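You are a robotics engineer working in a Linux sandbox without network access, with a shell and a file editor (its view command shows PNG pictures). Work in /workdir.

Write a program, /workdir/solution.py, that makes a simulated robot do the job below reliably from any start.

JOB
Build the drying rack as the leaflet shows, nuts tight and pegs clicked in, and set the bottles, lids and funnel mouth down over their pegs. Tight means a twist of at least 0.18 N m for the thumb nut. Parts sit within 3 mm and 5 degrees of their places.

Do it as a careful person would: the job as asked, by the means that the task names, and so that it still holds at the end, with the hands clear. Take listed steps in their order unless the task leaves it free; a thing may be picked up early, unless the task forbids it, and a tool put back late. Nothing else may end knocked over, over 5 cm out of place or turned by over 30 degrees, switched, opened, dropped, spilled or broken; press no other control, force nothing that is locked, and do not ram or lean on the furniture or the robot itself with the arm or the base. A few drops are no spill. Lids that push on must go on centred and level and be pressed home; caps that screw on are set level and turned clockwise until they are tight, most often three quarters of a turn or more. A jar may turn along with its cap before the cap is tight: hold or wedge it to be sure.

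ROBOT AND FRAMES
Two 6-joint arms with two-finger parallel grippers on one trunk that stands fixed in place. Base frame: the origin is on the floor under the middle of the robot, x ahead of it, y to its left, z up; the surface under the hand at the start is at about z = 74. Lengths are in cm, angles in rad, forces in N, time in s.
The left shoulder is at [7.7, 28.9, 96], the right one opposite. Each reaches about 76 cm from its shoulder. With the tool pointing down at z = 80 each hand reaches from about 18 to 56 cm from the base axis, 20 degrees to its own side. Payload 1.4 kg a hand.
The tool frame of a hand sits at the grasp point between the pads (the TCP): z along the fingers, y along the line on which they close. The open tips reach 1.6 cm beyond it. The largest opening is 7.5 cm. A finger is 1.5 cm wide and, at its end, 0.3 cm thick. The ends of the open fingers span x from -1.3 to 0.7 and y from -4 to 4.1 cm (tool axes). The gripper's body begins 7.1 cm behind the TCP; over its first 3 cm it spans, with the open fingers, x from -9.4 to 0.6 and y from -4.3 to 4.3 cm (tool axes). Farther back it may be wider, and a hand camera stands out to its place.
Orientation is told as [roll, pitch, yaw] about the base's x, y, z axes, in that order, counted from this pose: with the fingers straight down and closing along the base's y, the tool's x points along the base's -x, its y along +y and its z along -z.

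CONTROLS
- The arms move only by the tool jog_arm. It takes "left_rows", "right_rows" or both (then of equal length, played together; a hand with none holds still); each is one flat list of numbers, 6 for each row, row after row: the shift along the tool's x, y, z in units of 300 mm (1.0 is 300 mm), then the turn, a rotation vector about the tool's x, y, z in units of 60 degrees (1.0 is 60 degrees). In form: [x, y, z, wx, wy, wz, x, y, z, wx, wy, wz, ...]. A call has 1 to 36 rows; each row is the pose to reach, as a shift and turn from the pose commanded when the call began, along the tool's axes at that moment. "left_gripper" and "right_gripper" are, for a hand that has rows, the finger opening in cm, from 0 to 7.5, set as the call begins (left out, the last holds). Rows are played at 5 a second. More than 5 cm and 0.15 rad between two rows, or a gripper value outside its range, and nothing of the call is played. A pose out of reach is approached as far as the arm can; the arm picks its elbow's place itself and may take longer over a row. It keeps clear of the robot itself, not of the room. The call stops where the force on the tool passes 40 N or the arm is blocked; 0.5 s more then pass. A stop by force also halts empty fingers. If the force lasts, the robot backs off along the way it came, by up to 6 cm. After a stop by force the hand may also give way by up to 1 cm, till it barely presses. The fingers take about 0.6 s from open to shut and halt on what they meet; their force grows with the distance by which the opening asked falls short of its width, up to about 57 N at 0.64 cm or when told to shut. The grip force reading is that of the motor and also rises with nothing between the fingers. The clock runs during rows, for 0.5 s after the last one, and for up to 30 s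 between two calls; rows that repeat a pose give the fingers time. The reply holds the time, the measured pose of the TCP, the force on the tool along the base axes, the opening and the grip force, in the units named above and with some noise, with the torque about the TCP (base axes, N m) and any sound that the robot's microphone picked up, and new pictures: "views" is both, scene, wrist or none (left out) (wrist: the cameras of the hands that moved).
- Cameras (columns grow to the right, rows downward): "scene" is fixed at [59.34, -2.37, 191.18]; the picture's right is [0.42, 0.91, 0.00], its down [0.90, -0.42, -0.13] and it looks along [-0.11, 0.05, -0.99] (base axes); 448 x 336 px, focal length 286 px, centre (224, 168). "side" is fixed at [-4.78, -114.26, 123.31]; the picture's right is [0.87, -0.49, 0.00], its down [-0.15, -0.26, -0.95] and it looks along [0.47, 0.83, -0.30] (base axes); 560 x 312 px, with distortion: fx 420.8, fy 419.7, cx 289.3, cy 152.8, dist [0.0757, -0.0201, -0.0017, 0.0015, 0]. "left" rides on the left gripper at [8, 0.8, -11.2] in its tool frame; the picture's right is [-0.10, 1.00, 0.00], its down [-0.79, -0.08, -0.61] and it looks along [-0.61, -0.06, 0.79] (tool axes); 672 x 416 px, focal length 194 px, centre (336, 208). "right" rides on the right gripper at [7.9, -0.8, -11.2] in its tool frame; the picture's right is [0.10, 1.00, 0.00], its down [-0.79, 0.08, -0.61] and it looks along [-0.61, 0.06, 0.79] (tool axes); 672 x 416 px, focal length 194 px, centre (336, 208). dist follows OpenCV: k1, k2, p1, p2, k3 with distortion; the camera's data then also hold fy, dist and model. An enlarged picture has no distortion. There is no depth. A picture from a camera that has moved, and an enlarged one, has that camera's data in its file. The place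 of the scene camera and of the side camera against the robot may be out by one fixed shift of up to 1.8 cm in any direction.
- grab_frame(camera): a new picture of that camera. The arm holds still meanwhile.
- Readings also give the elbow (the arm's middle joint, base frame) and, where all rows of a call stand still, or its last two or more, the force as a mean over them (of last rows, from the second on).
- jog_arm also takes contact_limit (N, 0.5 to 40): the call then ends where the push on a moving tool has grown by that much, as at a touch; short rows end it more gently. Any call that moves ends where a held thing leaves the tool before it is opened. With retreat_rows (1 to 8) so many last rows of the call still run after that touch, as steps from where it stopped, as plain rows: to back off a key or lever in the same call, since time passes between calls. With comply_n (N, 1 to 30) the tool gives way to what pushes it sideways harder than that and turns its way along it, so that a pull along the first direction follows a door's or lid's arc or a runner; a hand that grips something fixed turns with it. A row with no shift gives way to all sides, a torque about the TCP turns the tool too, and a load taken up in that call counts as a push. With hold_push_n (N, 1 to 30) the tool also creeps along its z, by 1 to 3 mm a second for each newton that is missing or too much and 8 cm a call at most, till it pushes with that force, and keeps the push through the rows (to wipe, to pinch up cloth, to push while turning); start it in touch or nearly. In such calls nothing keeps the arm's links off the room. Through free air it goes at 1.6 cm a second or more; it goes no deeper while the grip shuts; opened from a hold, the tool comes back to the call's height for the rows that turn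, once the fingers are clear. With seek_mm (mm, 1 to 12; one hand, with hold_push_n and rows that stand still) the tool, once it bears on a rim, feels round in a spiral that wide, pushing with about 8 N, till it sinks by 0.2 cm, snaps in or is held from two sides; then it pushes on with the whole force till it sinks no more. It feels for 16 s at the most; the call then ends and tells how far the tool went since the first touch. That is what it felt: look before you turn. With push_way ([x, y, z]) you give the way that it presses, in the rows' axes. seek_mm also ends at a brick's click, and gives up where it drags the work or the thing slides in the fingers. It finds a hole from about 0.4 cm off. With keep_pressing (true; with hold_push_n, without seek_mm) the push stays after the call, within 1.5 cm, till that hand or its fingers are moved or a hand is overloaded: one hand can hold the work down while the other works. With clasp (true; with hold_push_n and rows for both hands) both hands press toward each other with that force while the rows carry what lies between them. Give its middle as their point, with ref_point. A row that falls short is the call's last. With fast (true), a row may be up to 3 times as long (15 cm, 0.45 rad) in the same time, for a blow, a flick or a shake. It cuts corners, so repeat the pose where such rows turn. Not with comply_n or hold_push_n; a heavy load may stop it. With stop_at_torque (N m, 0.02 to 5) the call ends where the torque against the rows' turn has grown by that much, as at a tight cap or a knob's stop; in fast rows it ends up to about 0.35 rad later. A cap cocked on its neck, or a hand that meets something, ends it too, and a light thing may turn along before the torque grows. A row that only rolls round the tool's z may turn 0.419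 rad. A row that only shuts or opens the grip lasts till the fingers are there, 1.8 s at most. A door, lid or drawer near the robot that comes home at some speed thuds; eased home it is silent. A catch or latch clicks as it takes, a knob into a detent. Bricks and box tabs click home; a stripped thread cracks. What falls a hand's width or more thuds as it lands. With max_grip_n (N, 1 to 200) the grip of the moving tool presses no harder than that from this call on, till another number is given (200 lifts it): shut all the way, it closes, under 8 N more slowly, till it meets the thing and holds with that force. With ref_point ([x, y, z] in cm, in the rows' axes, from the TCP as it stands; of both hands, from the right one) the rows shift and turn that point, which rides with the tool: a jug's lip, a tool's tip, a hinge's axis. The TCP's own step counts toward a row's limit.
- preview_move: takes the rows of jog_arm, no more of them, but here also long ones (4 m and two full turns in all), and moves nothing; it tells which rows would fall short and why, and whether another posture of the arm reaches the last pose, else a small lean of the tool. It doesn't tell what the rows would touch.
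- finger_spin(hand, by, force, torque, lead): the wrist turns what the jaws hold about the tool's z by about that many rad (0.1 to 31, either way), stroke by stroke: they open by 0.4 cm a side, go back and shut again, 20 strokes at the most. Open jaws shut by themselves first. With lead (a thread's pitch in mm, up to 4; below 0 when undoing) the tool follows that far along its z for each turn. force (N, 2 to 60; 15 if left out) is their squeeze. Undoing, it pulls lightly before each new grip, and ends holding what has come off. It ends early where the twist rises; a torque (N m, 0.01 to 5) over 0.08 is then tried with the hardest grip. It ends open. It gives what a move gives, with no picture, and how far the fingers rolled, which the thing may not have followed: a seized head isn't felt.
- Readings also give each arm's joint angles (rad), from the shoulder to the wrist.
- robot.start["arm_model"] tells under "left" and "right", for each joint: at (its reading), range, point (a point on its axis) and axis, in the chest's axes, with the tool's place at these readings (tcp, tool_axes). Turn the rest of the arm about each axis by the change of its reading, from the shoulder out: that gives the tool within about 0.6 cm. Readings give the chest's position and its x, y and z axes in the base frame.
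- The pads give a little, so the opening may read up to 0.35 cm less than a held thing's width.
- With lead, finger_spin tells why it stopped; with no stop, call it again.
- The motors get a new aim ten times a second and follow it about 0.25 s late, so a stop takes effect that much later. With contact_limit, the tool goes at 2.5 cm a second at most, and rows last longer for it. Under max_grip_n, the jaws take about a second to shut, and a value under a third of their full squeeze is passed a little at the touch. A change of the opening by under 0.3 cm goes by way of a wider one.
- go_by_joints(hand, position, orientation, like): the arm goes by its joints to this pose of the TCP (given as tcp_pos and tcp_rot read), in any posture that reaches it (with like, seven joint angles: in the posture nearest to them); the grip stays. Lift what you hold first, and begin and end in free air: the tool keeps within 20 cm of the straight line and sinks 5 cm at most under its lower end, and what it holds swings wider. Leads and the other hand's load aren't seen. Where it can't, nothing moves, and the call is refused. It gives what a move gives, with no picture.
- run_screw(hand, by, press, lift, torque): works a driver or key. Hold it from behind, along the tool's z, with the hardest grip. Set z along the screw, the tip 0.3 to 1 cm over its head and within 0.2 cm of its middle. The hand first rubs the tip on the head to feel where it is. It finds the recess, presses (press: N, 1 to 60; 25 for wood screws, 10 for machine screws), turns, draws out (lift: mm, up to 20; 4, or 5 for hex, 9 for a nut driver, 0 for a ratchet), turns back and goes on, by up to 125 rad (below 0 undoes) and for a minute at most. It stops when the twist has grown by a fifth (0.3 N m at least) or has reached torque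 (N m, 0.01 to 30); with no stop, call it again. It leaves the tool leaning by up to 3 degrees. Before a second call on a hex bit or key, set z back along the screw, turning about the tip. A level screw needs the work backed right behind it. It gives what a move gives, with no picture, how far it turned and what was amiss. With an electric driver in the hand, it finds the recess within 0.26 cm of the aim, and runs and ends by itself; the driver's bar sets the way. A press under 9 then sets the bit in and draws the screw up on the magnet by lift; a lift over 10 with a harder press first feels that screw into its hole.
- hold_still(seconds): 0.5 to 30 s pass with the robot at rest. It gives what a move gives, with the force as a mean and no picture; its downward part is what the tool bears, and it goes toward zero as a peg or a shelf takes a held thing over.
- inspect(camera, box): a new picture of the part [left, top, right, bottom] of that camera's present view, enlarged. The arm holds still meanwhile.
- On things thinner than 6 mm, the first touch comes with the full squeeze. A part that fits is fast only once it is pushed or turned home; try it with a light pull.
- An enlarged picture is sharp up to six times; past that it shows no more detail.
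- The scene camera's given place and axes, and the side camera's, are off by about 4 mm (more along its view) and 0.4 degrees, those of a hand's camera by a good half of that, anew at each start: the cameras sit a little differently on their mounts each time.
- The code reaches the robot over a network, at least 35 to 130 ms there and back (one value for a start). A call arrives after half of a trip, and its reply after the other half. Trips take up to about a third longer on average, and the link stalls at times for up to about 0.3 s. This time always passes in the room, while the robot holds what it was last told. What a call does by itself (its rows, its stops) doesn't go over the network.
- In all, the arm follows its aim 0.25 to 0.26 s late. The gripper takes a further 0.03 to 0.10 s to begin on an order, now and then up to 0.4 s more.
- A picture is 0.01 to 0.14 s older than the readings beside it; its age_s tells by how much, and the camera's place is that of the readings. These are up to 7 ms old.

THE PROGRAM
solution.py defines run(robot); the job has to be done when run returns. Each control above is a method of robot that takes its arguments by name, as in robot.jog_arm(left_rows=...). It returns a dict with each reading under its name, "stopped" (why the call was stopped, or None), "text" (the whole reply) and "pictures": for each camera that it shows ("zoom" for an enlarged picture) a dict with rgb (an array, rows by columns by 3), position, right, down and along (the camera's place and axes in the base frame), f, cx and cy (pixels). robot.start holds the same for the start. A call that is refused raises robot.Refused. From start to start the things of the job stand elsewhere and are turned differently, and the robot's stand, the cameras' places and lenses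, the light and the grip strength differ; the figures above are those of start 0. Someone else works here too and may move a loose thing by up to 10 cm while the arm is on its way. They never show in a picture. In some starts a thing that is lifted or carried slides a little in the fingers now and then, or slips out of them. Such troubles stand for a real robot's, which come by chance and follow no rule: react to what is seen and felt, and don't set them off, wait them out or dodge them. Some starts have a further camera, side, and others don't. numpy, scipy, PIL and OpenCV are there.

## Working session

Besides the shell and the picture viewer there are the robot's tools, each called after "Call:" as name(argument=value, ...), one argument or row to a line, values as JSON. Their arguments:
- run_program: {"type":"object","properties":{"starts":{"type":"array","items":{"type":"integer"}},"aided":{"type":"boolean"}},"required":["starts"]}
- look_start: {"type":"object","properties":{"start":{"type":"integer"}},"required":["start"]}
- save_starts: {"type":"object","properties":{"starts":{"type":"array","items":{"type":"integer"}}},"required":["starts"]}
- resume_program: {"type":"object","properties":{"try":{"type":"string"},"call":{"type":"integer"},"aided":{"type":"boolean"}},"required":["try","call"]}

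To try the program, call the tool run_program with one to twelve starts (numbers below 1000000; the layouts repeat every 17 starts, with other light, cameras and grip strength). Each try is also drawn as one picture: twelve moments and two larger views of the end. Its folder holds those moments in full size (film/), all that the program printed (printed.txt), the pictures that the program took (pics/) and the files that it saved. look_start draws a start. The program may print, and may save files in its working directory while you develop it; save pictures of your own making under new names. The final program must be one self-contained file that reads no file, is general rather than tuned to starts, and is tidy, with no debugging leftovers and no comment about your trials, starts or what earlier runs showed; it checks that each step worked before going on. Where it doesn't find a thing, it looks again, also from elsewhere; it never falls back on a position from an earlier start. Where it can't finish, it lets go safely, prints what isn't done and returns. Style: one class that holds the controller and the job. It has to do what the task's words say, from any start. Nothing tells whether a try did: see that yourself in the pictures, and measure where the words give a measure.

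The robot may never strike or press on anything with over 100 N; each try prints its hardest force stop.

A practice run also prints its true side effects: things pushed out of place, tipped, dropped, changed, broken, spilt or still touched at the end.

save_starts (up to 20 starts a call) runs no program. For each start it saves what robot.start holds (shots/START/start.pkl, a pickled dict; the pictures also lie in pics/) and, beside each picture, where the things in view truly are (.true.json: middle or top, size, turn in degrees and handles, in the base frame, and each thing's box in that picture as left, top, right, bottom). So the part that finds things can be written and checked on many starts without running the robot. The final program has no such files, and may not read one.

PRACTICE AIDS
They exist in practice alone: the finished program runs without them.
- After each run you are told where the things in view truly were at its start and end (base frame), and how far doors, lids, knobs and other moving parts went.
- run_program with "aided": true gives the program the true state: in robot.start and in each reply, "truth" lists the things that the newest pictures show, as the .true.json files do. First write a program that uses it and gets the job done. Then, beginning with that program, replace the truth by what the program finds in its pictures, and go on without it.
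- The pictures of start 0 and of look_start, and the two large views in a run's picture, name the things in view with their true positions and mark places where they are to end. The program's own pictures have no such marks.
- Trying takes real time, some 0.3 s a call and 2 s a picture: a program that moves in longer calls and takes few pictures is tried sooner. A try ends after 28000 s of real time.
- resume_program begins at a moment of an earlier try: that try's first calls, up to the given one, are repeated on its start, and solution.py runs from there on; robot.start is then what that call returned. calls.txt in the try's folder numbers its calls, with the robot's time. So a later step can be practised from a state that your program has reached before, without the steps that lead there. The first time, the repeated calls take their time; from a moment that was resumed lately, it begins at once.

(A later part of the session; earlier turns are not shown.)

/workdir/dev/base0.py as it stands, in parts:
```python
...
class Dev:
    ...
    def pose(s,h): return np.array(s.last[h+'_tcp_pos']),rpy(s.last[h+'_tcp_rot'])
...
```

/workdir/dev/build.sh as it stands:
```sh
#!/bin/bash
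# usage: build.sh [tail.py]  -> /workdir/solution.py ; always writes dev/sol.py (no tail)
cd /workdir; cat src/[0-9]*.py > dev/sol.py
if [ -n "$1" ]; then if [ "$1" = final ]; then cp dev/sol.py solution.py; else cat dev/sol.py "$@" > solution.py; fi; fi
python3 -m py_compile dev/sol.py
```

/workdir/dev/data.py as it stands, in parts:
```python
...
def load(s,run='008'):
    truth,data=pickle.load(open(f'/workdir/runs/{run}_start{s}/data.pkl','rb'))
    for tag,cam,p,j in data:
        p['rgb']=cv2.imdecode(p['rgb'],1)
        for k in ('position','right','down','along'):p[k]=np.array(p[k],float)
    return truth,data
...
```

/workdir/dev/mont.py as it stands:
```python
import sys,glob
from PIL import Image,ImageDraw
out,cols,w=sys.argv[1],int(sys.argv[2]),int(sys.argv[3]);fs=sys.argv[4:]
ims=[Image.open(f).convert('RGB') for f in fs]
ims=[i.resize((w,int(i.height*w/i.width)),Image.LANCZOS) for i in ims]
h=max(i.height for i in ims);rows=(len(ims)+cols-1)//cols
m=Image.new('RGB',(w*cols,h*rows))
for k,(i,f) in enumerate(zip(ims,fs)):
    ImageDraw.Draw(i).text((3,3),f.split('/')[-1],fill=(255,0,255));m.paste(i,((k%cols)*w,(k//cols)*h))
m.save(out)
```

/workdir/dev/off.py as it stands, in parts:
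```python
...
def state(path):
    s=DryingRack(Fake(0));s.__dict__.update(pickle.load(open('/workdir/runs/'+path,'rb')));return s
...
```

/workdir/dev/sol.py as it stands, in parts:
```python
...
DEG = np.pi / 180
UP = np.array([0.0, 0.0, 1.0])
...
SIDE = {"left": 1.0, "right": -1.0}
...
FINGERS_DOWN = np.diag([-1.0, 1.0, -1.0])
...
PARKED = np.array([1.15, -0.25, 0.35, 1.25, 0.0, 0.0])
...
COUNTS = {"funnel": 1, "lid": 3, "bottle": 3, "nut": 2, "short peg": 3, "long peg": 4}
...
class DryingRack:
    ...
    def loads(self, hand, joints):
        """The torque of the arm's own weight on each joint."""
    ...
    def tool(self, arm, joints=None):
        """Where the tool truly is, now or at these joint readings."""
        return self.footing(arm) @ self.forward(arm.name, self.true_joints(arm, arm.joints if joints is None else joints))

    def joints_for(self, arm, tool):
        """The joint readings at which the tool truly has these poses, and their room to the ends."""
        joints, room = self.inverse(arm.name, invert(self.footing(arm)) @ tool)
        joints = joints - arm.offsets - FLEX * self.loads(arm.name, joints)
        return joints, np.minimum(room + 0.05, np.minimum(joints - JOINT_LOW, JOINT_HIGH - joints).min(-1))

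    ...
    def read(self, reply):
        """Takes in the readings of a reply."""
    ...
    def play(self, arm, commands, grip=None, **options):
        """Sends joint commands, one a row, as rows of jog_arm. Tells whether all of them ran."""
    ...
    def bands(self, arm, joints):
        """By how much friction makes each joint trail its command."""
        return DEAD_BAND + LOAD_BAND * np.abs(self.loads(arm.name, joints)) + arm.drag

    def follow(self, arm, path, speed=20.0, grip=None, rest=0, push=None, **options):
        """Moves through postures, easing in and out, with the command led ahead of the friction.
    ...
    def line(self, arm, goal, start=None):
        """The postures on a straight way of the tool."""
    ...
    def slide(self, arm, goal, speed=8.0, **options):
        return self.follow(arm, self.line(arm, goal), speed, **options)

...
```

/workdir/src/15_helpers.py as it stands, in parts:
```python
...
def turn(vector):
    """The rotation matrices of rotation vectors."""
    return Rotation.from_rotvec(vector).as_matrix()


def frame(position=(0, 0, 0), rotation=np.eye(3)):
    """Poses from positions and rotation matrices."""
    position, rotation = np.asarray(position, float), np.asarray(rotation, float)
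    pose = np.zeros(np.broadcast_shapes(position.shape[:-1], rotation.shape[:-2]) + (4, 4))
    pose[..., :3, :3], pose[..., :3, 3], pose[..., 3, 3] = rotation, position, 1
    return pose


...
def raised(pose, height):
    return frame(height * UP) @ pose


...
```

View /tmp/m.jpg

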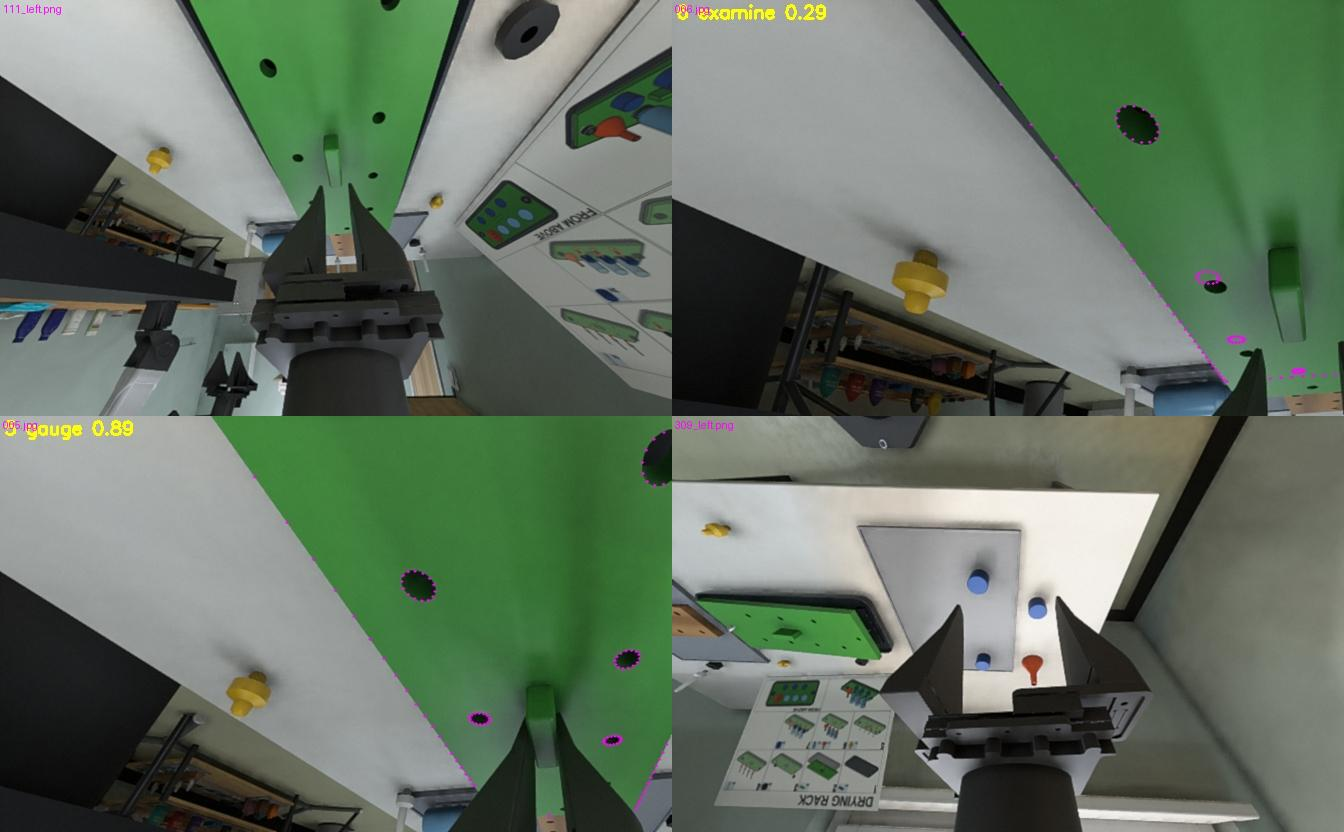

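```bash
cd /workdir/runs; for d in 038_start{17,18,19,22,23,25}; do echo == $d; awk '/\] STEP/{st=$4" "$5} /\) rack deck/{s=$0; gsub(/[][]/," ",s); n=split(s,a," "); x=a[n-5];y=a[n-4];w=a[n]; if (x*x+y*y>0.2||w*w>0.5) print st": "$0}' $d/out.txt | cut -c1-130 | head -12; done
```

```text
== 038_start17
== 038_start18
10 funnel: [1180s #664] (88) rack deck score 0.58 296 moved [ 0.07 0.1 -0.12 0.69 0.21 0.74]
== 038_start19
1 nut: [185s #126] (15) rack deck score 0.68 271 moved [ 0.49 -0.02 0.11 0.33 -0.3 -0.14]
1 nut: [394s #224] (18) rack deck score 0.17 227 moved [-0.51 -0.36 -0.3 -0.8 1.17 0.1 ]
1 nut: [394s #224] (19) rack deck score 0.32 242 moved [-0.8 -0.7 -0.67 -1.19 1.24 0.06]
1 nut: [492s #303] (20) rack deck score 0.63 278 moved [0.36 0.3 0.22 0.06 0.02 0.14]
== 038_start22
== 038_start23
1 nut: [629s #369] (26) rack deck score 0.59 514 moved [-0.01 -0.55 0.08 -0.09 0.07 -0.53]
1 nut: [657s #385] (27) rack deck score 0.62 511 moved [ 0.13 -0.02 -0.02 -0.02 -0.06 0.78]
2 nut: [709s #416] (33) rack deck score 0.8 114 moved [-0.03 0.24 -0.2 -0.35 0.47 -1.02]
2 nut: [736s #431] (38) rack deck score 0.75 163 moved [-0.31 -0.5 0.12 -0.29 -0.44 0.13]
2 nut: [978s #546] (42) rack deck score 0.81 146 moved [-0.8 -0.02 -0. 0.08 0.15 -3.43]
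== 038_start25
```

```bash
cd /workdir/runs; grep -v " True \[\| False \[\|still there\|~\|settle\|travel" 038_start23/out.txt | awk '/STEP 1 /{p=1} /STEP 3/{p=0} p' | grep "stroke\|twist\|rack\|STOP" | cut -c1-150 | sed 's/stopped in row/row/' | tail -42; echo; grep -v " True \[\| False \[\|still there\|~\|settle\|travel" 038_start19/out.txt | awk '/STEP 1 /{p=1} /STEP 2/{p=0} p' | grep "stroke\|twist\|rack\|STOP\|again" | cut -c1-150 | sed 's/stopped in row/row/' | tail -22
```

```text
[593s #349] stroked True 2.65 1939.494 [0.01 0.16 0. ] [-4.6 -5.9 2. ]
[604s #355] (25) rack deck score 0.48 509 moved [ 0.01 0.43 -0.05 0.12 -0.03 0.31]
[616s #361] STOP row 21 (right hand): the torque grew by the amount asked; the commanded pose is now the measured one | ['stops so far: 1, 
[618s #362] twist [143.01 6. ] [ 0.18 0.1 -0.07]
[618s #362] stroked False 2.48 2082.501 [ 0.18 0.1 -0.07] [-3.9 -6.8 4.3]
[629s #369] (26) rack deck score 0.59 514 moved [-0.01 -0.55 0.08 -0.09 0.07 -0.53]
[641s #375] STOP row 19 (right hand): the torque grew by the amount asked; the commanded pose is now the measured one | ['stops so far: 1, 
[642s #376] twist [124.23 6. ] [0.03 0.1 0.31]
[644s #377] twist [124.23 12. ] [0.01 0.13 0.33]
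[645s #378] twist [124.23 18. ] [0.08 0.11 0.17]
[645s #378] stroked False 2.54 2206.728 [0.08 0.11 0.17] [-5.1 -6.3 3.4]
[657s #385] (27) rack deck score 0.62 511 moved [ 0.13 -0.02 -0.02 -0.02 -0.06 0.78]
[665s #391] STOP row 7 (right hand): the torque grew by the amount asked; the commanded pose is now the measured one | ['stops so far: 1, t
[667s #392] twist [30.85 6. ] [-0.06 -0.12 0.52]
[667s #392] stroked False 2.5 2237.581 [-0.06 -0.12 0.52] [ 4.3 0.7 -2. ]
[709s #416] (33) rack deck score 0.8 114 moved [-0.03 0.24 -0.2 -0.35 0.47 -1.02]
[711s #419] (35) rack deck score 0.68 108 moved [ 0.17 0.14 -0.04 -0.01 -0.09 -0.12]
[723s #425] (36) rack deck score 0.76 105 moved [ 0.06 0.09 0.08 0.1 -0.02 0.26]
[723s #425] stroke left 225.0 [[ 0.13 0. -0.99] [-0.19 0. 2.03]]
[736s #431] (38) rack deck score 0.75 163 moved [-0.31 -0.5 0.12 -0.29 -0.44 0.13]
[748s #436] stroked True 2.5 225.0 [-0.04 -0.21 0.11] [ 3.9 -1. -0.9]
[772s #446] stroked True 2.5 450.0 [ 0.02 -0.03 0.07] [-2. 1. 1.7]
[796s #456] stroked True 2.5 675.0 [-0.02 -0.46 0.08] [-2.5 -0.5 0.3]
[808s #463] (39) rack deck score 0.82 155 moved [ 0.07 0.08 0. 0.01 -0.05 -0.3 ]
[822s #470] stroked True 2.5 900.0 [-0.23 -0.42 0.05] [ 8.6 -2. 0.8]
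[843s #480] stroked True 2.48 1125.0 [-0.02 0.19 0.08] [ 6.9 -1.7 1.8]
[866s #490] stroked True 2.5 1350.0 [-0.11 -0.17 0.1 ] [-3.3 0.3 0. ]
[878s #497] (40) rack deck score 0.82 153 moved [ 0. 0.04 -0.01 0.01 0.03 -0.23]
[890s #503] stroked True 2.5 1575.0 [-0.08 -0.12 0.05] [0.9 0.1 0.9]
[911s #511] stroked True 2.5 1800.0 [-0.17 -0.54 0.04] [ 5.5 -1.2 0.1]
[931s #520] stroked True 2.5 2025.0 [-0.09 -0.47 0.09] [ 6.8 -2.3 -0.1]
[944s #527] (41) rack deck score 0.82 150 moved [ 0.06 -0. 0.02 -0.05 0.01 -0.08]
[958s #534] STOP row 10 (left hand): the torque grew by the amount asked; the commanded pose is now the measured one | ['stops so far: 1, t
[960s #535] twist [213.3 6. ] [0.12 0.38 0.32]
[962s #536] twist [213.3 12. ] [0.24 0.39 0.39]
[963s #537] twist [213.3 18. ] [0.1 0.17 0.37]
[965s #538] twist [213.3 24. ] [0.22 0.26 0.32]
[965s #538] stroked False 2.5 2238.301 [0.22 0.26 0.32] [ 6.8 -2.8 -0.3]
[978s #546] (42) rack deck score 0.81 146 moved [-0.8 -0.02 -0. 0.08 0.15 -3.43]
[985s #552] STOP row 3 (left hand): the torque grew by the amount asked; the commanded pose is now the measured one | ['stops so far: 1, th
[986s #553] twist [2.52 6. ] [0.04 0.12 0.75]
[986s #553] stroked False 2.5 2266.949 [0.04 0.12 0.75] [ 3.3 -0.9 -0.6]

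[220s #141] stroked True 2.64 390.0 [-0.02 0.33 0.07] [-5.6 -4.3 2.7]
[240s #151] stroked True 2.51 585.0 [ 0.26 -0.05 0.02] [0.4 0.4 1.2]
[253s #158] (16) rack deck score 0.7 216 moved [-0.07 0.24 -0.01 -0.02 -0.05 0.46]
[267s #165] stroked True 2.67 780.0 [0.07 0.14 0.08] [-2.7 -3.4 1. ]
[289s #175] stroked True 2.64 975.0 [0.12 0.12 0.07] [-0.1 -1.5 2.3]
[313s #185] stroked True 2.51 1170.0 [ 0.1 -0.04 0.1 ] [-4. -2.6 3.5]
[325s #192] (17) rack deck score 0.52 226 moved [ 0.13 -0.03 -0.18 -0.08 -0.08 0.47]
[341s #199] stroked True 2.54 1365.0 [ 0.33 -0.23 0.1 ] [-6.7 -3.9 0.3]
[360s #207] stroked True 2.67 1560.0 [0.05 0.08 0.09] [1.6 1. 2.8]
[381s #217] stroked True 2.64 1755.0 [ 0.37 -0.13 0.14] [2.2 0. 1.8]
[394s #224] (18) rack deck score 0.17 227 moved [-0.51 -0.36 -0.3 -0.8 1.17 0.1 ]
[394s #224] (19) rack deck score 0.32 242 moved [-0.8 -0.7 -0.67 -1.19 1.24 0.06]
[394s #224] MISHAP the rack is not where it was
[468s #297] again deck 0.519 [-0.44 -0.4 -0.1 0. 0.01 -0. ]
[468s #297] again block 0.552 [-0.04 -0.02 0.03 -0. 0. -0. ]
[468s #297] stroke right 195.0 [[ 0.26 0. -0.97] [-0.28 0. 2. ]]
[492s #303] (20) rack deck score 0.63 278 moved [0.36 0.3 0.22 0.06 0.02 0.14]
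[508s #310] stroked True 2.51 1950.0 [ 0.37 -0.5 0.06] [-9.4 -6.2 1.6]
[527s #318] stroked True 2.67 2145.0 [-0.01 0.14 0.01] [-3.6 -2. 2.2]
[541s #325] STOP row 10 (right hand): the torque grew by the amount asked; the commanded pose is now the measured one | ['stopped in row 10
[543s #326] twist [56.46 6. ] [ 0.04 -0.08 0.5 ]
[543s #326] stroked False 2.64 2201.461 [ 0.04 -0.08 0.5 ] [3.4 2. 0.6]
```

```bash
cd /workdir/runs; F=' True \[\| False \[\|still there\|~\|settle\|travel'; grep -v "$F" 038_start17/out.txt | awk '/STEP 4 /{p=1} /STEP 5/{p=0} p' | cut -c1-170 | head -24; cd ..; cat > dev/x1.py <<'E'
from off import *
import sys
for f in sys.argv[1:]:
    s=state(f);print(f)
    for t in s.things:
        if t.kind in COUNTS and t.state=='loose' or t.kind=='leaflet': print('  ',t.kind,t.pose[:3,3],t.pose[:3,2],round(getattr(t,'merit',0),2))
E
cp dev/x1.py dev/things.py; ls runs/038_start17/state_stock* runs/038_start19/state_stock* | tr '\n' ' '; dev/py things.py 038_start17/state_survey.pkl 038_start17/state_stock10.pkl 038_start19/state_survey.pkl 038_start19/state_stock4.pkl | grep -v "lid\|bottle\|funnel\|nut"
```

```text
[1422s #933] STEP 4 long peg
[1422s #933] move long peg right 0.6 final [ 63.68 -41.77 74.13] [[ 0.75 0. -0.66] [-0.31 0. 3.47]]
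[1434s #936] unsteady [-0.14 -0.13 0.08]
[1436s #938] (60) examine long peg score 0.54 98 moved [-0.04 -0. -0.04 0.08 0.16 26.4 ]
[1439s #941] (61) examine long peg score 0.51 105 moved [ 0.09 -0.01 -0.02 -0. -0. 26.4 ]
[1444s #946] at grasp [ 0. -0.01 0.01 0.05 -0.02 0.02]
[1447s #948] shut 0.0 0.86
[1448s #949] MISHAP the fingers missed the long peg
[1515s #1019] again deck 0.641 [-0.05 -0.09 0.05 -0. -0. 0. ]
[1515s #1019] again block 0.651 [-0.02 0.01 0.05 -0. 0. -0. ]
[1515s #1019] SAVED stock8 call 1019
[1515s #1019] STEP 4 long peg
[1515s #1019] move long peg right 0.9 final [ 48.8 -42.71 74.19] [[ 0.87 0. -0.5 ] [-0.3 0. 4.28]]
[1531s #1021] (62) examine long peg score 0.51 104 moved [ 0.05 0.13 -0.03 0.53 0.25 1.53]
[1534s #1024] (63) examine long peg score 0.42 99 moved [ 0.09 -0.02 0.02 0.08 -0.02 1.54]
[1536s #1025] at grasp [ 0.02 0.01 0.08 -0.04 -0.03 -0.23]
[1538s #1027] shut 0.7 0.86
[1540s #1029] (64) gauge long peg score 0.51 68 moved [-0.15 -0.02 0.01 0.19 -0.57 -0.08]
[1540s #1029] move long peg right 0.2 final [ 48.95 -42.63 77.65] [[ 0.86 0. -0.51] [-0.09 0.02 4.14]]
[1548s #1033] (65) gauge long peg score 0.5 68 moved [ 0.06 0.01 0. 0.3 -0.89 0.02]
[1548s #1033] (66) rack deck score 0.54 315 moved [-0.15 -0.11 -0.16 -0.15 0.49 0.11]
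[1548s #1033] miss 3.0 [-0.07 0.08 0.17 0.09 1.15 0.12]
[1550s #1036] (67) gauge long peg score 0.48 43 moved [ 0. 0.01 -0. 0.15 0.36 -0.03]
[1550s #1036] (68) rack deck score 0.56 305 moved [0. 0.04 0.03 0.05 0.04 0.02]
runs/038_start17/state_stock10.pkl runs/038_start17/state_stock11.pkl runs/038_start17/state_stock12.pkl runs/038_start17/state_stock13.pkl runs/038_start17/state_stock14.pkl runs/038_start17/state_stock15.pkl runs/038_start17/state_stock2.pkl runs/038_start17/state_stock3.pkl runs/038_start17/state_stock4.pkl runs/038_start17/state_stock5.pkl runs/038_start17/state_stock6.pkl runs/038_start17/state_stock7.pkl runs/038_start17/state_stock8.pkl runs/038_start17/state_stock9.pkl runs/038_start19/state_stock2.pkl runs/038_start19/state_stock3.pkl runs/038_start19/state_stock4.pkl runs/038_start19/state_stock5.pkl runs/038_start19/state_stock6.pkl runs/038_start19/state_stock7.pkl runs/038_start19/state_stock8.pkl runs/038_start19/state_stock9.pkl 038_start17/state_survey.pkl
   leaflet [73.52  0.36 74.  ] [-0.  0.  1.] 0
   short peg [34.23  6.06 74.2 ] [-0.01  0.    1.  ] 0.48
   short peg [ 39.82 -40.81  74.15] [0. 0. 1.] 0.44
   short peg [ 67.79 -10.6   75.08] [ 0.03  1.   -0.05] 0.4
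   long peg [ 34.88 -12.89  74.24] [ 0.01 -0.01  1.  ] 0.48
   long peg [ 63.63 -41.73  74.19] [0.   0.01 1.  ] 0.38
   long peg [ 48.81 -42.68  74.18] [-0.    0.01  1.  ] 0.4
   long peg [ 73.2  -37.09  74.49] [-0.  0.  1.] 0.36
038_start17/state_stock10.pkl
   leaflet [73.52  0.36 74.  ] [-0.  0.  1.] 0
   short peg [34.23  6.   74.18] [-0.    0.04  1.  ] 0.48
   short peg [ 39.85 -40.9   74.13] [-0.01  0.04  1.  ] 0.44
   short peg [ 67.78 -10.61  75.1 ] [ 0.05  1.   -0.05] 0.4
   long peg [ 73.63 -37.27  74.3 ] [-0.02  0.    1.  ] 0.36
   long peg [ 73.63 -37.27  74.29] [-0.02  0.    1.  ] 0.41
038_start19/state_survey.pkl
   leaflet [67.16  4.8  74.  ] [-0.  0.  1.] 0
   short peg [ 25.39 -23.3   74.16] [-0.01  0.    1.  ] 0.42
   short peg [28.65 -7.52 74.13] [-0.   -0.01  1.  ] 0.42
   short peg [ 66.63 -21.85  74.08] [-0.01  0.01  1.  ] 0.36
   long peg [27.48 -0.92 74.16] [-0.  0.  1.] 0.39
   long peg [33.96 -1.38 74.17] [-0.  0.  1.] 0.39
   long peg [ 43.64 -30.84  75.76] [-0.89  0.45 -0.09] 0.31
   long peg [ 42.07 -42.68  74.21] [-0.    0.01  1.  ] 0.3
038_start19/state_stock4.pkl
   leaflet [67.16  4.8  74.  ] [-0.  0.  1.] 0
   long peg [ 43.64 -30.84  75.8 ] [-0.88  0.45 -0.13] 0.31
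   short peg [ 25.42 -23.33  74.08] [-0.02  0.01  1.  ] 0.35
   short peg [28.7  -7.54 74.11] [-0.02 -0.01  1.  ] 0.36
   short peg [ 66.58 -21.86  74.1 ] [-0.01  0.    1.  ] 0.35
```

```bash
cd /workdir/runs; sed -n '943,949p' 038_start17/calls.txt; awk '/STEP 4 /{p=1} /MISHAP the fingers/{p=0} p' 038_start17/out.txt | grep -v ' True \[\| False \[' | tail -12| cut -c1-260; python3 ../dev/mont.py /tmp/m.jpg 2 672 038_start17/dbg/06[01].jpg
```

```text
943 1441.6 s jog_arm
944 1442.6 s jog_arm
945 1443.6 s jog_arm
946 1444.5 s jog_arm
947 1445.7 s jog_arm
948 1446.7 s jog_arm
949 1447.9 s jog_arm
[2057s #1513] still there bottle loose 0.537 326 [-0.06 0. 0.03 -0.63 0.75 -0.08]
[2057s #1513] still there bottle loose 0.508 375 [-0.07 -0.03 0. 0.63 0.7 -0.32]
[2057s #1513] still there bottle loose 0.486 344 [-0.04 0.06 0.1 -1.54 -0.18 0.69]
[2057s #1513] still there short peg loose 0.49 411 [-0.03 0.01 -0.15 0.89 -0.12 -0.6 ]
[2057s #1513] still there short peg loose 0.45 305 [-0.09 0.03 0.12 0.21 0.28 0.37]
[2057s #1513] still there short peg loose 0.409 377 [ 0.03 -0. -0.11 0.3 0.1 0.02]
[2057s #1513] still there long peg loose 0.332 374 [ 0.1 -0.08 -0.25 0.18 1.17 -0.37]
[2057s #1513] still there long peg loose 0.333 481 [ 0.1 -0.09 -0.27 0.23 1.26 -0.14]
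[2057s #1513] SAVED stock15 call 1513
[2057s #1513] STEP 5 long peg
[2057s #1513] MISHAP no long peg was found within reach
[2057s #1513] END
```

View /tmp/m.jpg

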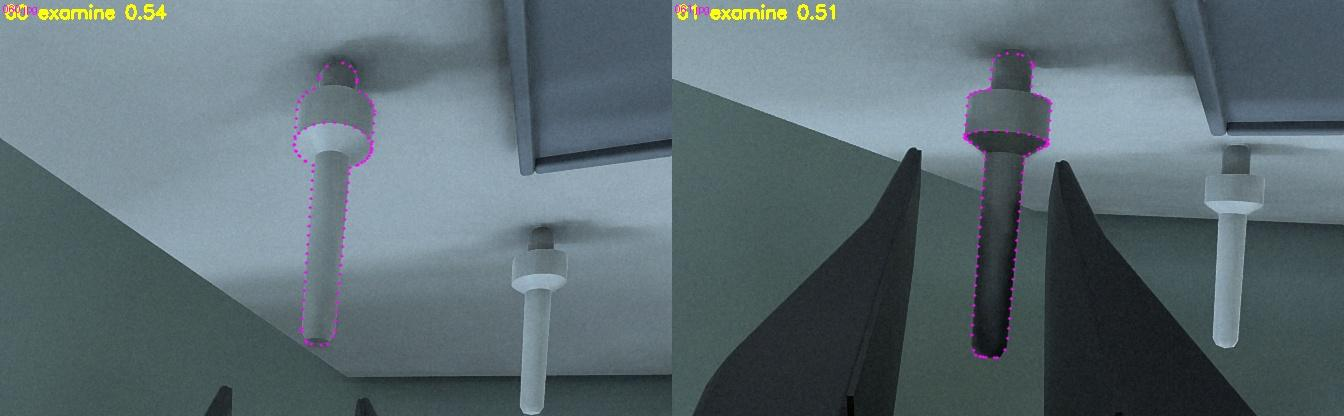

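```bash
cd /workdir/runs; grep "#94[0-9]\]" 038_start17/out.txt | cut -c1-230; ls 038_start17/; ls 038_start17/film | head -20; for d in 038_start{22,23,25}; do grep -B7 "MISHAP the hand is kept\|MISHAP the fingers missed" $d/out.txt | grep -v "~" | cut -c1-150; done
```

```text
[1439s #940] ~ right 6.0 2 [ 0.15 -0.24 -0.1 -0.15 0.18 0.51 0.13 5.44 1.63 -7.18 0.3 -0.06 0. -0. -0.03 -0. 0.01 0. -0.06 0.08 -0. 0.01 0.01 0.09 -8.66 55.13 -7.91 -3.97 -11.78 9.52] [ 1. 1. 1. -1. 1. -1.]
[1439s #941] (61) examine long peg score 0.51 105 moved [ 0.09 -0.01 -0.02 -0. -0. 26.4 ]
[1441s #942] ~ right 6.0 1 [ 0.14 -0.28 -0.09 0.07 0.1 0.25 0.16 0.59 -0.35 -0.77 0.15 0.49 0. -0.02 -0.03 -0.01 0.01 0. -0.06 0.06 -0.01 0.03 0.01 0.09 -8.65 55.97 -8.16 -4.59 -11.81 9.5 ] [ 1. 1. -1. -1. 1. 1.]
[1441s #942] settle [0.16 0.17 0.32]
[1442s #943] settle [ 0.09 -0.06 0.27]
[1443s #944] settle [-0.02 -0.04 0.18]
[1444s #945] settle [-0.01 -0.05 0.18]
[1444s #946] at grasp [ 0. -0.01 0.01 0.05 -0.02 0.02]
[1447s #948] shut 0.0 0.86
[1448s #949] MISHAP the fingers missed the long peg
calls.txt
dbg
film
film.png
out.txt
pics
printed.txt
solution.py
state_0.pkl
state_1.pkl
state_2.pkl
state_3.pkl
state_4.pkl
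state_stock10.pkl
state_stock11.pkl
state_stock12.pkl
state_stock13.pkl
state_stock14.pkl
state_stock15.pkl
state_stock2.pkl
state_stock3.pkl
state_stock4.pkl
state_stock5.pkl
state_stock6.pkl
state_stock7.pkl
state_stock8.pkl
state_stock9.pkl
state_survey.pkl
stock10.pkl
stock11.pkl
stock12.pkl
stock13.pkl
stock14.pkl
stock15.pkl
stock2.pkl
stock3.pkl
stock4.pkl
stock5.pkl
stock6.pkl
stock7.pkl
stock8.pkl
stock9.pkl
survey.pkl
00_0s.png
01_45s.png
02_139s.png
03_227s.png
04_350s.png
05_527s.png
06_814s.png
07_1006s.png
08_1250s.png
09_1534s.png
10_1785s.png
11_2057s.png
[1006s #539] (76) examine short peg score 0.52 75 moved [ 0.06 0.01 -0.05 0.01 0. 26.62]
[1007s #540] settle [ 0.3 -0.1 0.12]
[1008s #541] settle [-0.38 -0.03 -0.18]
[1009s #542] settle [0.13 0.06 0.43]
[1010s #543] settle [-0.64 -0. -0.95]
[1011s #544] at grasp [-0.55 0.06 -0.6 0.06 0.8 -0.08]
[1011s #544] MISHAP the hand is kept off the short peg
--
[1165s #649] (85) examine funnel score 0.67 92 moved [ -0.06 0.03 -0.03 -0.08 0.03 -26.12]
[1167s #650] settle [0.19 0.16 0.13]
[1168s #651] settle [0.33 0.19 0.38]
[1169s #652] settle [0.3 0.14 0.19]
[1170s #653] settle [-0.32 -0.2 -0.42]
[1170s #654] at grasp [-0.41 -0.22 -0.58 -0.31 0.66 0.08]
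[1170s #654] MISHAP the hand is kept off the funnel
[1382s #766] (103) examine bottle score 0.57 70 moved [-0.03 0.03 0.03 0.51 0.63 -0.44]
[1383s #767] settle [ 0.08 -0.1 0.17]
[1384s #768] settle [-0.25 -0.12 0.11]
[1386s #769] settle [-0.26 -0.37 0.01]
[1386s #770] settle [-0.09 -0.58 0.41]
[1387s #771] at grasp [ 0.2 -0.51 0.58 -1.06 -0.69 0.29]
[1387s #771] MISHAP the hand is kept off the bottle
[1090s #585] (58) examine long peg score 0.45 100 moved [ 0.02 0.03 0.01 0.02 -0.01 5.32]
[1091s #586] settle [ 0.15 -0.02 0.14]
[1092s #587] settle [-0.22 -0.03 -0.18]
[1093s #588] settle [-0.03 -0.08 0.06]
[1093s #588] at grasp [-0.03 -0.08 0.06 0.11 0.14 0.06]
[1095s #590] shut 0.0 0.86
[1096s #591] MISHAP the fingers missed the long peg
```

```bash
cd /workdir; cat > dev/t_set.py <<'E'
def steps(s):
    rng=np.random.default_rng(1);data=[]
    for a in s.arms.values(): s.follow(a,[PARKED*[SIDE[a.name],1,1,1,1,1]],grip=3)
    for a in s.arms.values():
        n=0
        while n<16:
            sd=SIDE[a.name]
            T=frame([rng.uniform(32,50),sd*rng.uniform(0,48),92],turn(rng.uniform(-.9,.9)*UP)@turn([0,-rng.uniform(0,.8),0])@FINGERS_DOWN)
            j,room=s.joints_for(a,np.array([T,raised(T,3)]))
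            if room.min()<.1: continue
            mode='ABCD'[n%4];n+=1
            s.follow(a,[j[1]],rest=2);s.slide(a,raised(T,.5),6.0,rest=2);s.slide(a,T,6.0,rest=1)
            target=s.line(a,T)[-1];band=s.bands(a,a.joints);off=a.bias.copy()
            rec=[(a.joints.copy(),a.command.copy(),(T-s.tool(a))[:3,3])]
            for it in range(3):
                miss=target-a.joints;lean=np.sign(miss);act=np.abs(miss)>.04*DEG;lag=a.command-a.joints-a.bias
                if mode=='A':
                    edge=np.maximum(lean*lag,.8*band)
                    rows=np.linspace(a.joints+a.bias+lean*np.maximum(lean*lag,.6*band),target+a.bias+lean*edge,4)
                    rows=np.where(act,rows,a.command)
                elif mode=='B':
                    if it: off+=miss
                    rows=target+off+band*(np.array([3,-2.7,2.4,-2.1,1.8,-1.5,1.1,-.6,0]))[:,None]
                elif mode=='C':
                    if it: off+=miss
                    rows=target+off+band*np.repeat([1.6,-1.4,1.2,-1.0,.8,0],2)[:-1,None]
                else:
                    edge=np.where(lean*lag>0,np.maximum(lean*lag,.5*band),np.minimum(-lean*lag,band))
                    rows=np.where(act,[target+a.bias+lean*edge]*2,a.command)
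                s.play(a,rows);a.lean=np.zeros(6)
                rec.append((a.joints.copy(),a.command.copy(),(T-s.tool(a))[:3,3]))
            s.read(s.robot.hold_still(seconds=1.0));rec.append((a.joints.copy(),a.command.copy(),(T-s.tool(a))[:3,3]))
            data.append((a.name,mode,target,band,a.bias.copy(),s.loads(a.name,target),rec))
            pickle.dump(data,open('set.pkl','wb'))
            s.slide(a,raised(T,3))
        s.follow(a,[PARKED*[SIDE[a.name],1,1,1,1,1]])
E
dev/build.sh dev/dbg.py dev/t_set.py
```

```text
(no output)
```

Call:
run_program(
  starts=[22,23,25],
)

```text
start 22: the program ran to its end; ended at 488 s after 260 calls; force stops 0; side effects: none; picture: runs/039_start22/film.png
truly, at the start (base frame, cm): drip pan middle [38.6, 2.0, 76.0], turned -90.0 degrees; peg deck middle [36.1, 30.2, 76.2], turned 0.0 degrees; wide-mouth bottle middle [25.3, -23.1, 76.7], turned 90.0 degrees; deep lid middle [20.9, 43.0, 75.9], turned 48.0 degrees; wide-mouth bottle middle [25.3, -30.7, 76.7], turned 90.0 degrees; deep lid middle [57.3, 28.6, 75.3], turned 11.0 degrees; wide-mouth bottle middle [25.3, -38.3, 76.7], turned 90.0 degrees; deep lid middle [40.0, 41.1, 75.9], turned -54.0 degrees; small funnel middle [52.8, 51.5, 77.3], turned -166.0 degrees; thumb nut middle [34.2, -47.1, 74.8], turned -4.0 degrees; thumb nut middle [51.7, -21.4, 75.4], turned -140.0 degrees; long peg middle [41.7, -48.2, 77.4], turned 9.0 degrees; long peg middle [46.5, -33.4, 78.0], turned -41.0 degrees; long peg middle [19.7, -47.5, 77.4], turned -19.0 degrees; long peg middle [48.6, -26.0, 78.0], turned 133.0 degrees; short peg middle [33.2, -36.7, 76.2], turned 76.0 degrees
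truly, at the end (base frame, cm): drip pan middle [38.6, 2.0, 76.0], turned -90.0 degrees; peg deck middle [36.1, 30.2, 76.2], turned 0.0 degrees; wide-mouth bottle middle [25.3, -23.1, 76.7], turned 90.0 degrees; deep lid middle [20.9, 43.0, 75.9], turned 48.0 degrees; wide-mouth bottle middle [25.3, -30.7, 76.7], turned 90.0 degrees; deep lid middle [57.3, 28.6, 75.3], turned 11.0 degrees; wide-mouth bottle middle [25.3, -38.3, 76.7], turned 90.0 degrees; deep lid middle [40.0, 41.1, 75.9], turned -54.0 degrees; small funnel middle [52.8, 51.5, 77.3], turned -166.0 degrees; thumb nut middle [34.2, -47.1, 74.8], turned -4.0 degrees; thumb nut middle [51.7, -21.4, 75.4], turned -140.0 degrees; long peg middle [41.7, -48.2, 77.4], turned 9.0 degrees; long peg middle [46.5, -33.4, 78.0], turned -41.0 degrees; long peg middle [19.7, -47.5, 77.4], turned -19.0 degrees; long peg middle [48.6, -26.0, 78.0], turned 133.0 degrees; short peg middle [33.2, -36.7, 76.2], turned 76.0 degrees

start 23: the program ran to its end; ended at 481 s after 260 calls; force stops 0; side effects: none; picture: runs/039_start23/film.png
truly, at the start (base frame, cm): drip pan middle [53.6, 7.0, 76.0], turned -90.0 degrees; peg deck middle [51.1, 35.2, 76.2], turned 0.0 degrees; wide-mouth bottle middle [40.3, -18.1, 76.7], turned 90.0 degrees; deep lid middle [30.5, 42.4, 75.3], turned -171.0 degrees; wide-mouth bottle middle [40.3, -25.7, 76.7], turned 90.0 degrees; deep lid middle [50.3, 48.0, 75.9], turned 124.0 degrees; wide-mouth bottle middle [40.3, -33.3, 76.7], turned 90.0 degrees; deep lid middle [40.0, 16.6, 75.3], turned -110.0 degrees; small funnel middle [75.5, 36.3, 77.3], turned -9.0 degrees; thumb nut middle [69.5, -20.1, 75.0], turned -156.0 degrees; thumb nut middle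 [74.2, -36.9, 74.8], turned -92.0 degrees; long peg middle [37.3, 3.2, 77.4], turned -12.0 degrees; long peg middle [49.1, -40.8, 77.4], turned -72.0 degrees; long peg middle [62.7, -34.8, 78.0], turned 121.0 degrees; long peg middle [32.5, -36.4, 77.4], turned 83.0 degrees; short peg middle [35.2, 22.1, 75.6], turned 42.0 degrees
truly, at the end (base frame, cm): drip pan middle [53.6, 7.0, 76.0], turned -90.0 degrees; peg deck middle [51.1, 35.2, 76.2], turned 0.0 degrees; wide-mouth bottle middle [40.3, -18.1, 76.7], turned 90.0 degrees; deep lid middle [30.5, 42.4, 75.3], turned -171.0 degrees; wide-mouth bottle middle [40.3, -25.7, 76.7], turned 90.0 degrees; deep lid middle [50.3, 48.0, 75.9], turned 124.0 degrees; wide-mouth bottle middle [40.3, -33.3, 76.7], turned 90.0 degrees; deep lid middle [40.0, 16.6, 75.3], turned -110.0 degrees; small funnel middle [75.5, 36.3, 77.3], turned -9.0 degrees; thumb nut middle [69.5, -20.1, 75.0], turned -156.0 degrees; thumb nut middle [74.2, -36.9, 74.8], turned -92.0 degrees; long peg middle [37.3, 3.2, 77.4], turned -12.0 degrees; long peg middle [49.1, -40.8, 77.4], turned -72.0 degrees; long peg middle [62.7, -34.8, 78.0], turned 121.0 degrees; long peg middle [32.5, -36.4, 77.4], turned 83.0 degrees; short peg middle [35.2, 22.1, 75.6], turned 42.0 degrees

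start 25: the program ran to its end; ended at 483 s after 260 calls; force stops 0; side effects: none; picture: runs/039_start25/film.png
truly, at the start (base frame, cm): drip pan middle [53.6, 2.0, 76.0], turned -90.0 degrees; peg deck middle [51.1, 30.2, 76.2], turned 0.0 degrees; wide-mouth bottle middle [40.3, -23.1, 76.7], turned 90.0 degrees; deep lid middle [32.3, 18.4, 75.3], turned 129.0 degrees; wide-mouth bottle middle [40.3, -30.7, 76.7], turned 90.0 degrees; deep lid middle [30.9, 34.2, 75.3], turned 110.0 degrees; wide-mouth bottle middle [40.3, -38.3, 76.7], turned 90.0 degrees; deep lid middle [45.3, 53.2, 75.3], turned -26.0 degrees; small funnel middle [62.1, 42.0, 77.9], turned -90.0 degrees; thumb nut middle [56.6, -46.9, 74.8], turned -60.0 degrees; thumb nut middle [67.3, -11.8, 74.8], turned -14.0 degrees; long peg middle [35.2, -6.3, 77.4], turned 82.0 degrees; long peg middle [67.5, -35.8, 78.0], turned -153.0 degrees; long peg middle [31.3, -27.5, 77.4], turned 82.0 degrees; long peg middle [40.2, -44.7, 77.4], turned -90.0 degrees; short peg middle [29.5, -31.6, 74.9], turned -88.0 degrees
truly, at the end (base frame, cm): drip pan middle [53.6, 2.0, 76.0], turned -90.0 degrees; peg deck middle [51.1, 30.2, 76.2], turned 0.0 degrees; wide-mouth bottle middle [40.3, -23.1, 76.7], turned 90.0 degrees; deep lid middle [32.3, 18.4, 75.3], turned 129.0 degrees; wide-mouth bottle middle [40.3, -30.7, 76.7], turned 90.0 degrees; deep lid middle [30.9, 34.2, 75.3], turned 110.0 degrees; wide-mouth bottle middle [40.3, -38.3, 76.7], turned 90.0 degrees; deep lid middle [45.3, 53.2, 75.3], turned -26.0 degrees; small funnel middle [62.1, 42.0, 77.9], turned -90.0 degrees; thumb nut middle [56.6, -46.9, 74.8], turned -60.0 degrees; thumb nut middle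 [67.3, -11.8, 74.8], turned -14.0 degrees; long peg middle [35.2, -6.3, 77.4], turned 82.0 degrees; long peg middle [67.5, -35.8, 78.0], turned -153.0 degrees; long peg middle [31.3, -27.5, 77.4], turned 82.0 degrees; long peg middle [40.2, -44.7, 77.4], turned -90.0 degrees; short peg middle [29.5, -31.6, 74.9], turned -88.0 degrees
```

```bash
cd /workdir; cat > dev/x2.py <<'E'
from off import *
import glob
D={f:pickle.load(open(f,'rb')) for f in sorted(glob.glob('/workdir/runs/%s*/set.pkl'%sys.argv[1]))}
for m in 'ABCDEF':
    R=[d for v in D.values() for d in v if d[1]==m]
    if not R: continue
    E=np.array([[np.linalg.norm(r[2]) for r in d[-1]] for d in R])
    J=np.degrees([[d[2]-r[0] for r in d[-1]] for d in R])
    print(m,len(R),'median',np.median(E,0),'p90',np.percentile(E,90,0),'max',E.max(0));print('   joint rms',*np.sqrt((J**2).mean(0))[[0,1,3]], 'creep',np.abs(J[:,-1]-J[:,-2]).mean(0))
for f,v in D.items():
  for h in SIDE:
    L=np.array([np.abs(d[-1][0][1]-d[-1][0][0])/d[3] for d in v if d[0]==h]);print(f[-16:-8],h,'lag/band',np.median(L,0),L.std(0),'band',np.degrees(np.mean([d[3] for d in v if d[0]==h],0)))
E
dev/py x2.py 039
```

```text
A 24 median [0.11 0.15 0.15 0.18 0.18] p90 [0.24 0.26 0.24 0.26 0.26] max [0.31 0.34 0.3  0.47 0.47]
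   joint rms [0.17 0.11 0.29 0.21 0.13 0.14] [0.14 0.14 0.29 0.31 0.11 0.17] [0.1  0.16 0.28 0.28 0.14 0.15] creep [0.01 0.03 0.05 0.05 0.01 0.02]
B 24 median [0.1  0.13 0.18 0.17 0.16] p90 [0.2  0.27 0.43 0.37 0.37] max [0.25 0.34 0.6  0.88 0.87]
   joint rms [0.22 0.15 0.26 0.24 0.13 0.13] [0.17 0.23 0.35 0.22 0.14 0.17] [0.14 0.25 0.53 0.3  0.1  0.19] creep [0.03 0.02 0.03 0.03 0.02 0.03]
C 24 median [0.12 0.2  0.19 0.24 0.23] p90 [0.2  0.31 0.28 0.33 0.35] max [0.4  0.44 0.55 0.45 0.43]
   joint rms [0.19 0.15 0.2  0.19 0.14 0.14] [0.12 0.24 0.25 0.26 0.11 0.19] [0.15 0.33 0.44 0.31 0.13 0.2 ] creep [0.03 0.03 0.06 0.06 0.03 0.04]
D 24 median [0.1  0.18 0.17 0.16 0.15] p90 [0.22 0.4  0.29 0.31 0.32] max [0.33 0.43 0.47 0.48 0.47]
   joint rms [0.19 0.18 0.31 0.29 0.13 0.12] [0.1  0.19 0.27 0.26 0.12 0.17] [0.12 0.2  0.36 0.25 0.14 0.12] creep [0.01 0.03 0.05 0.04 0.01 0.02]
_start22 left lag/band [1.04 0.72 1.35 1.32 0.88 0.93] [0.29 0.31 0.46 0.48 0.39 0.38] band [0.23 0.62 0.58 0.45 0.39 0.35]
_start22 right lag/band [1.12 0.81 0.95 1.07 0.98 0.94] [0.21 0.29 0.46 0.52 0.27 0.33] band [0.27 0.67 0.58 0.43 0.38 0.38]
_start23 left lag/band [1.22 1.02 0.59 0.78 0.96 0.81] [0.31 0.17 0.36 0.53 0.35 0.32] band [0.28 0.65 0.49 0.38 0.41 0.34]
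_start23 right lag/band [1.14 0.96 0.65 0.83 0.68 1.01] [0.39 0.22 0.36 0.46 0.36 0.39] band [0.19 0.64 0.52 0.39 0.35 0.3 ]
_start25 left lag/band [1.17 0.88 0.85 1.15 0.99 0.91] [0.4  0.3  0.49 0.49 0.18 0.32] band [0.27 0.6  0.51 0.46 0.43 0.38]
_start25 right lag/band [1.2  0.8  1.04 1.29 1.12 1.08] [0.28 0.25 0.44 0.43 0.37 0.43] band [0.23 0.66 0.5  0.46 0.36 0.31]
```

```bash
cd /workdir; cat > dev/x1.py <<'E'
from off import *
import glob
D=pickle.load(open('/workdir/runs/039_start23/set.pkl','rb'))
for d in [d for d in D if d[1] in 'AD'][:12:2]+[d for d in D if d[1] in 'D'][:3]:
    print(d[0],d[1],'band',np.degrees(d[3]),'load',d[5])
    for j,c,e in d[-1][:4]: print('   q',np.degrees(j-d[2]),' cmd',np.degrees(c-d[2]))
E
dev/py x1.py
```

```text
left A band [0.25 0.64 0.53 0.4  0.38 0.32] load [0.   6.88 4.82 0.35 0.28 0.  ]
   q [-0.13  0.08  0.2  -0.07  0.04  0.05]  cmd [ 0.23  0.64  0.52 -0.4  -0.4   0.33]
   q [ 0.11 -0.08  0.11  0.04  0.09 -0.41]  cmd [ 0.36 -0.51 -0.46  0.32 -0.44 -0.26]
   q [-0.08 -0.05  0.26 -0.21 -0.01 -0.22]  cmd [-0.2   0.51 -0.57  0.32 -0.53  0.26]
   q [ 0.08  0.28 -0.63  0.37 -0.02  0.13]  cmd [ 0.2   0.56 -0.83  0.53 -0.53  0.48]
left A band [0.26 0.57 0.49 0.41 0.41 0.34] load [0.   5.77 4.82 0.28 0.02 0.  ]
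   q [ 0.03 -0.04  0.23 -0.28 -0.28  0.05]  cmd [-0.24  0.55  0.53 -0.54 -0.42 -0.27]
   q [-0.05  0.21  0.08 -0.09  0.08 -0.02]  cmd [-0.24  0.55 -0.38  0.24  0.32 -0.31]
   q [ 0.24  0.07 -0.01  0.13 -0.14 -0.13]  cmd [ 0.23 -0.47 -0.46  0.32 -0.34 -0.31]
   q [-0.05 -0.01 -0.11 -0.33  0.17  0.06]  cmd [-0.19 -0.54 -0.46 -0.41  0.32  0.35]
left A band [0.28 0.56 0.45 0.39 0.4  0.35] load [ 0.    5.23  5.22  0.91 -0.    0.  ]
   q [-0.08 -0.04  0.08 -0.05 -0.05  0.02]  cmd [ 0.28  0.55  0.33 -0.41  0.41 -0.22]
   q [ 0.34  0.11  0.1  -0.15  0.    0.03]  cmd [ 0.36  0.55 -0.49  0.3   0.45 -0.22]
   q [-0.    0.03  0.07 -0.16  0.36 -0.17]  cmd [-0.21 -0.45 -0.6   0.46  0.45 -0.22]
   q [-0.06  0.06 -0.08  0.3   0.15 -0.13]  cmd [-0.21 -0.45 -0.67  0.61 -0.32  0.4 ]
left A band [0.32 0.47 0.51 0.37 0.42 0.37] load [ 0.    3.45  5.24  0.8  -0.01  0.  ]
   q [ 0.19  0.07 -0.11  0.13 -0.16  0.21]  cmd [-0.31  0.48  0.33 -0.34  0.41  0.49]
   q [-0.15 -0.   -0.06  0.15  0.04  0.16]  cmd [-0.5  -0.38  0.44 -0.47  0.58 -0.18]
   q [ 0.12  0.   -0.06  0.15 -0.04 -0.04]  cmd [ 0.23 -0.38  0.49 -0.62 -0.34 -0.34]
   q [-0.17  0.05  0.29 -0.36  0.17 -0.09]  cmd [-0.28 -0.38  0.55 -0.77  0.33 -0.34]
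right A band [0.22 0.73 0.54 0.36 0.34 0.31] load [0.   8.64 5.02 0.4  0.17 0.  ]
   q [ 0.13 -0.05  0.27 -0.04 -0.2  -0.01]  cmd [-0.23 -0.74  0.51 -0.33 -0.34 -0.32]
   q [-0.18 -0.02  0.28 -0.49  0.09 -0.19]  cmd [-0.36  0.57 -0.5  -0.33  0.28 -0.32]
   q [ 0.03  0.04 -0.04 -0.19  0.06 -0.09]  cmd [ 0.17  0.57 -0.78  0.33 -0.27  0.24]
   q [ 0.07 -0.08  0.2   0.25 -0.11  0.11]  cmd [ 0.17 -0.59  0.36  0.52 -0.33  0.33]
right A band [0.2  0.67 0.49 0.37 0.34 0.27] load [0.   7.71 4.8  0.2  0.   0.  ]
   q [-0.09 -0.03  0.14 -0.03  0.17  0.05]  cmd [ 0.19  0.69  0.34 -0.26  0.35  0.27]
   q [ 0.07  0.18  0.03 -0.   -0.03 -0.08]  cmd [ 0.28  0.69 -0.57 -0.26 -0.26 -0.21]
   q [-0.1   0.06 -0.38 -0.09 -0.23  0.15]  cmd [-0.17 -0.52 -0.57 -0.26 -0.26  0.22]
   q [ 0.01  0.01 -0.41  0.31  0.05 -0.03]  cmd [ 0.15 -0.59  0.22  0.4   0.29 -0.21]
left D band [0.26 0.55 0.52 0.41 0.4  0.35] load [0.   5.78 4.92 0.4  0.09 0.  ]
   q [ 0.37 -0.29  0.23 -0.04 -0.02 -0.11]  cmd [ 0.6   0.48  0.58 -0.54  0.38  0.42]
   q [-0.08 -0.04  0.24 -0.16  0.09  0.15]  cmd [-0.2   0.77 -0.3  -0.54  0.38  0.53]
   q [ 0.08  0.46 -0.12 -0.09 -0.01 -0.04]  cmd [ 0.16  0.81 -0.54  0.14 -0.33 -0.24]
   q [ 0.03  0.31 -0.12  0.04  0.01 -0.09]  cmd [-0.04 -0.41  0.46  0.23 -0.33 -0.24]
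left D band [0.27 0.66 0.41 0.34 0.41 0.35] load [0.   7.17 4.7  0.12 0.02 0.  ]
   q [-0.02 -0.02  0.16 -0.31 -0.09  0.  ]  cmd [-0.26  0.67  0.29 -0.4  -0.4   0.47]
   q [ 0.04  0.09  0.17 -0.3   0.03  0.18]  cmd [-0.26  0.67 -0.42  0.07  0.35  0.47]
   q [ 0.1   0.01 -0.03  0.   -0.03  0.19]  cmd [-0.26 -0.57 -0.59  0.37  0.35 -0.05]
   q [ 0.01  0.01 -0.03 -0.02  0.03  0.15]  cmd [-0.36 -0.57 -0.59  0.37  0.35 -0.24]
left D band [0.29 0.68 0.52 0.36 0.4  0.34] load [ 0.    6.87  5.21  0.76 -0.04  0.  ]
   q [ 0.03 -0.28  0.24 -0.09 -0.02  0.09]  cmd [ 0.27  0.66  0.41 -0.35  0.42 -0.25]
   q [ 0.08  0.32 -0.03  0.14  0.18 -0.21]  cmd [ 0.27  0.93 -0.47  0.31  0.42 -0.34]
   q [-0.09  0.09 -0.17  0.17 -0.09 -0.13]  cmd [-0.23 -0.68 -0.47 -0.12 -0.21  0.3 ]
   q [ 0.05  0.01 -0.18  0.17 -0.01 -0.05]  cmd [ 0.09 -0.77  0.   -0.29  0.14  0.44]
```

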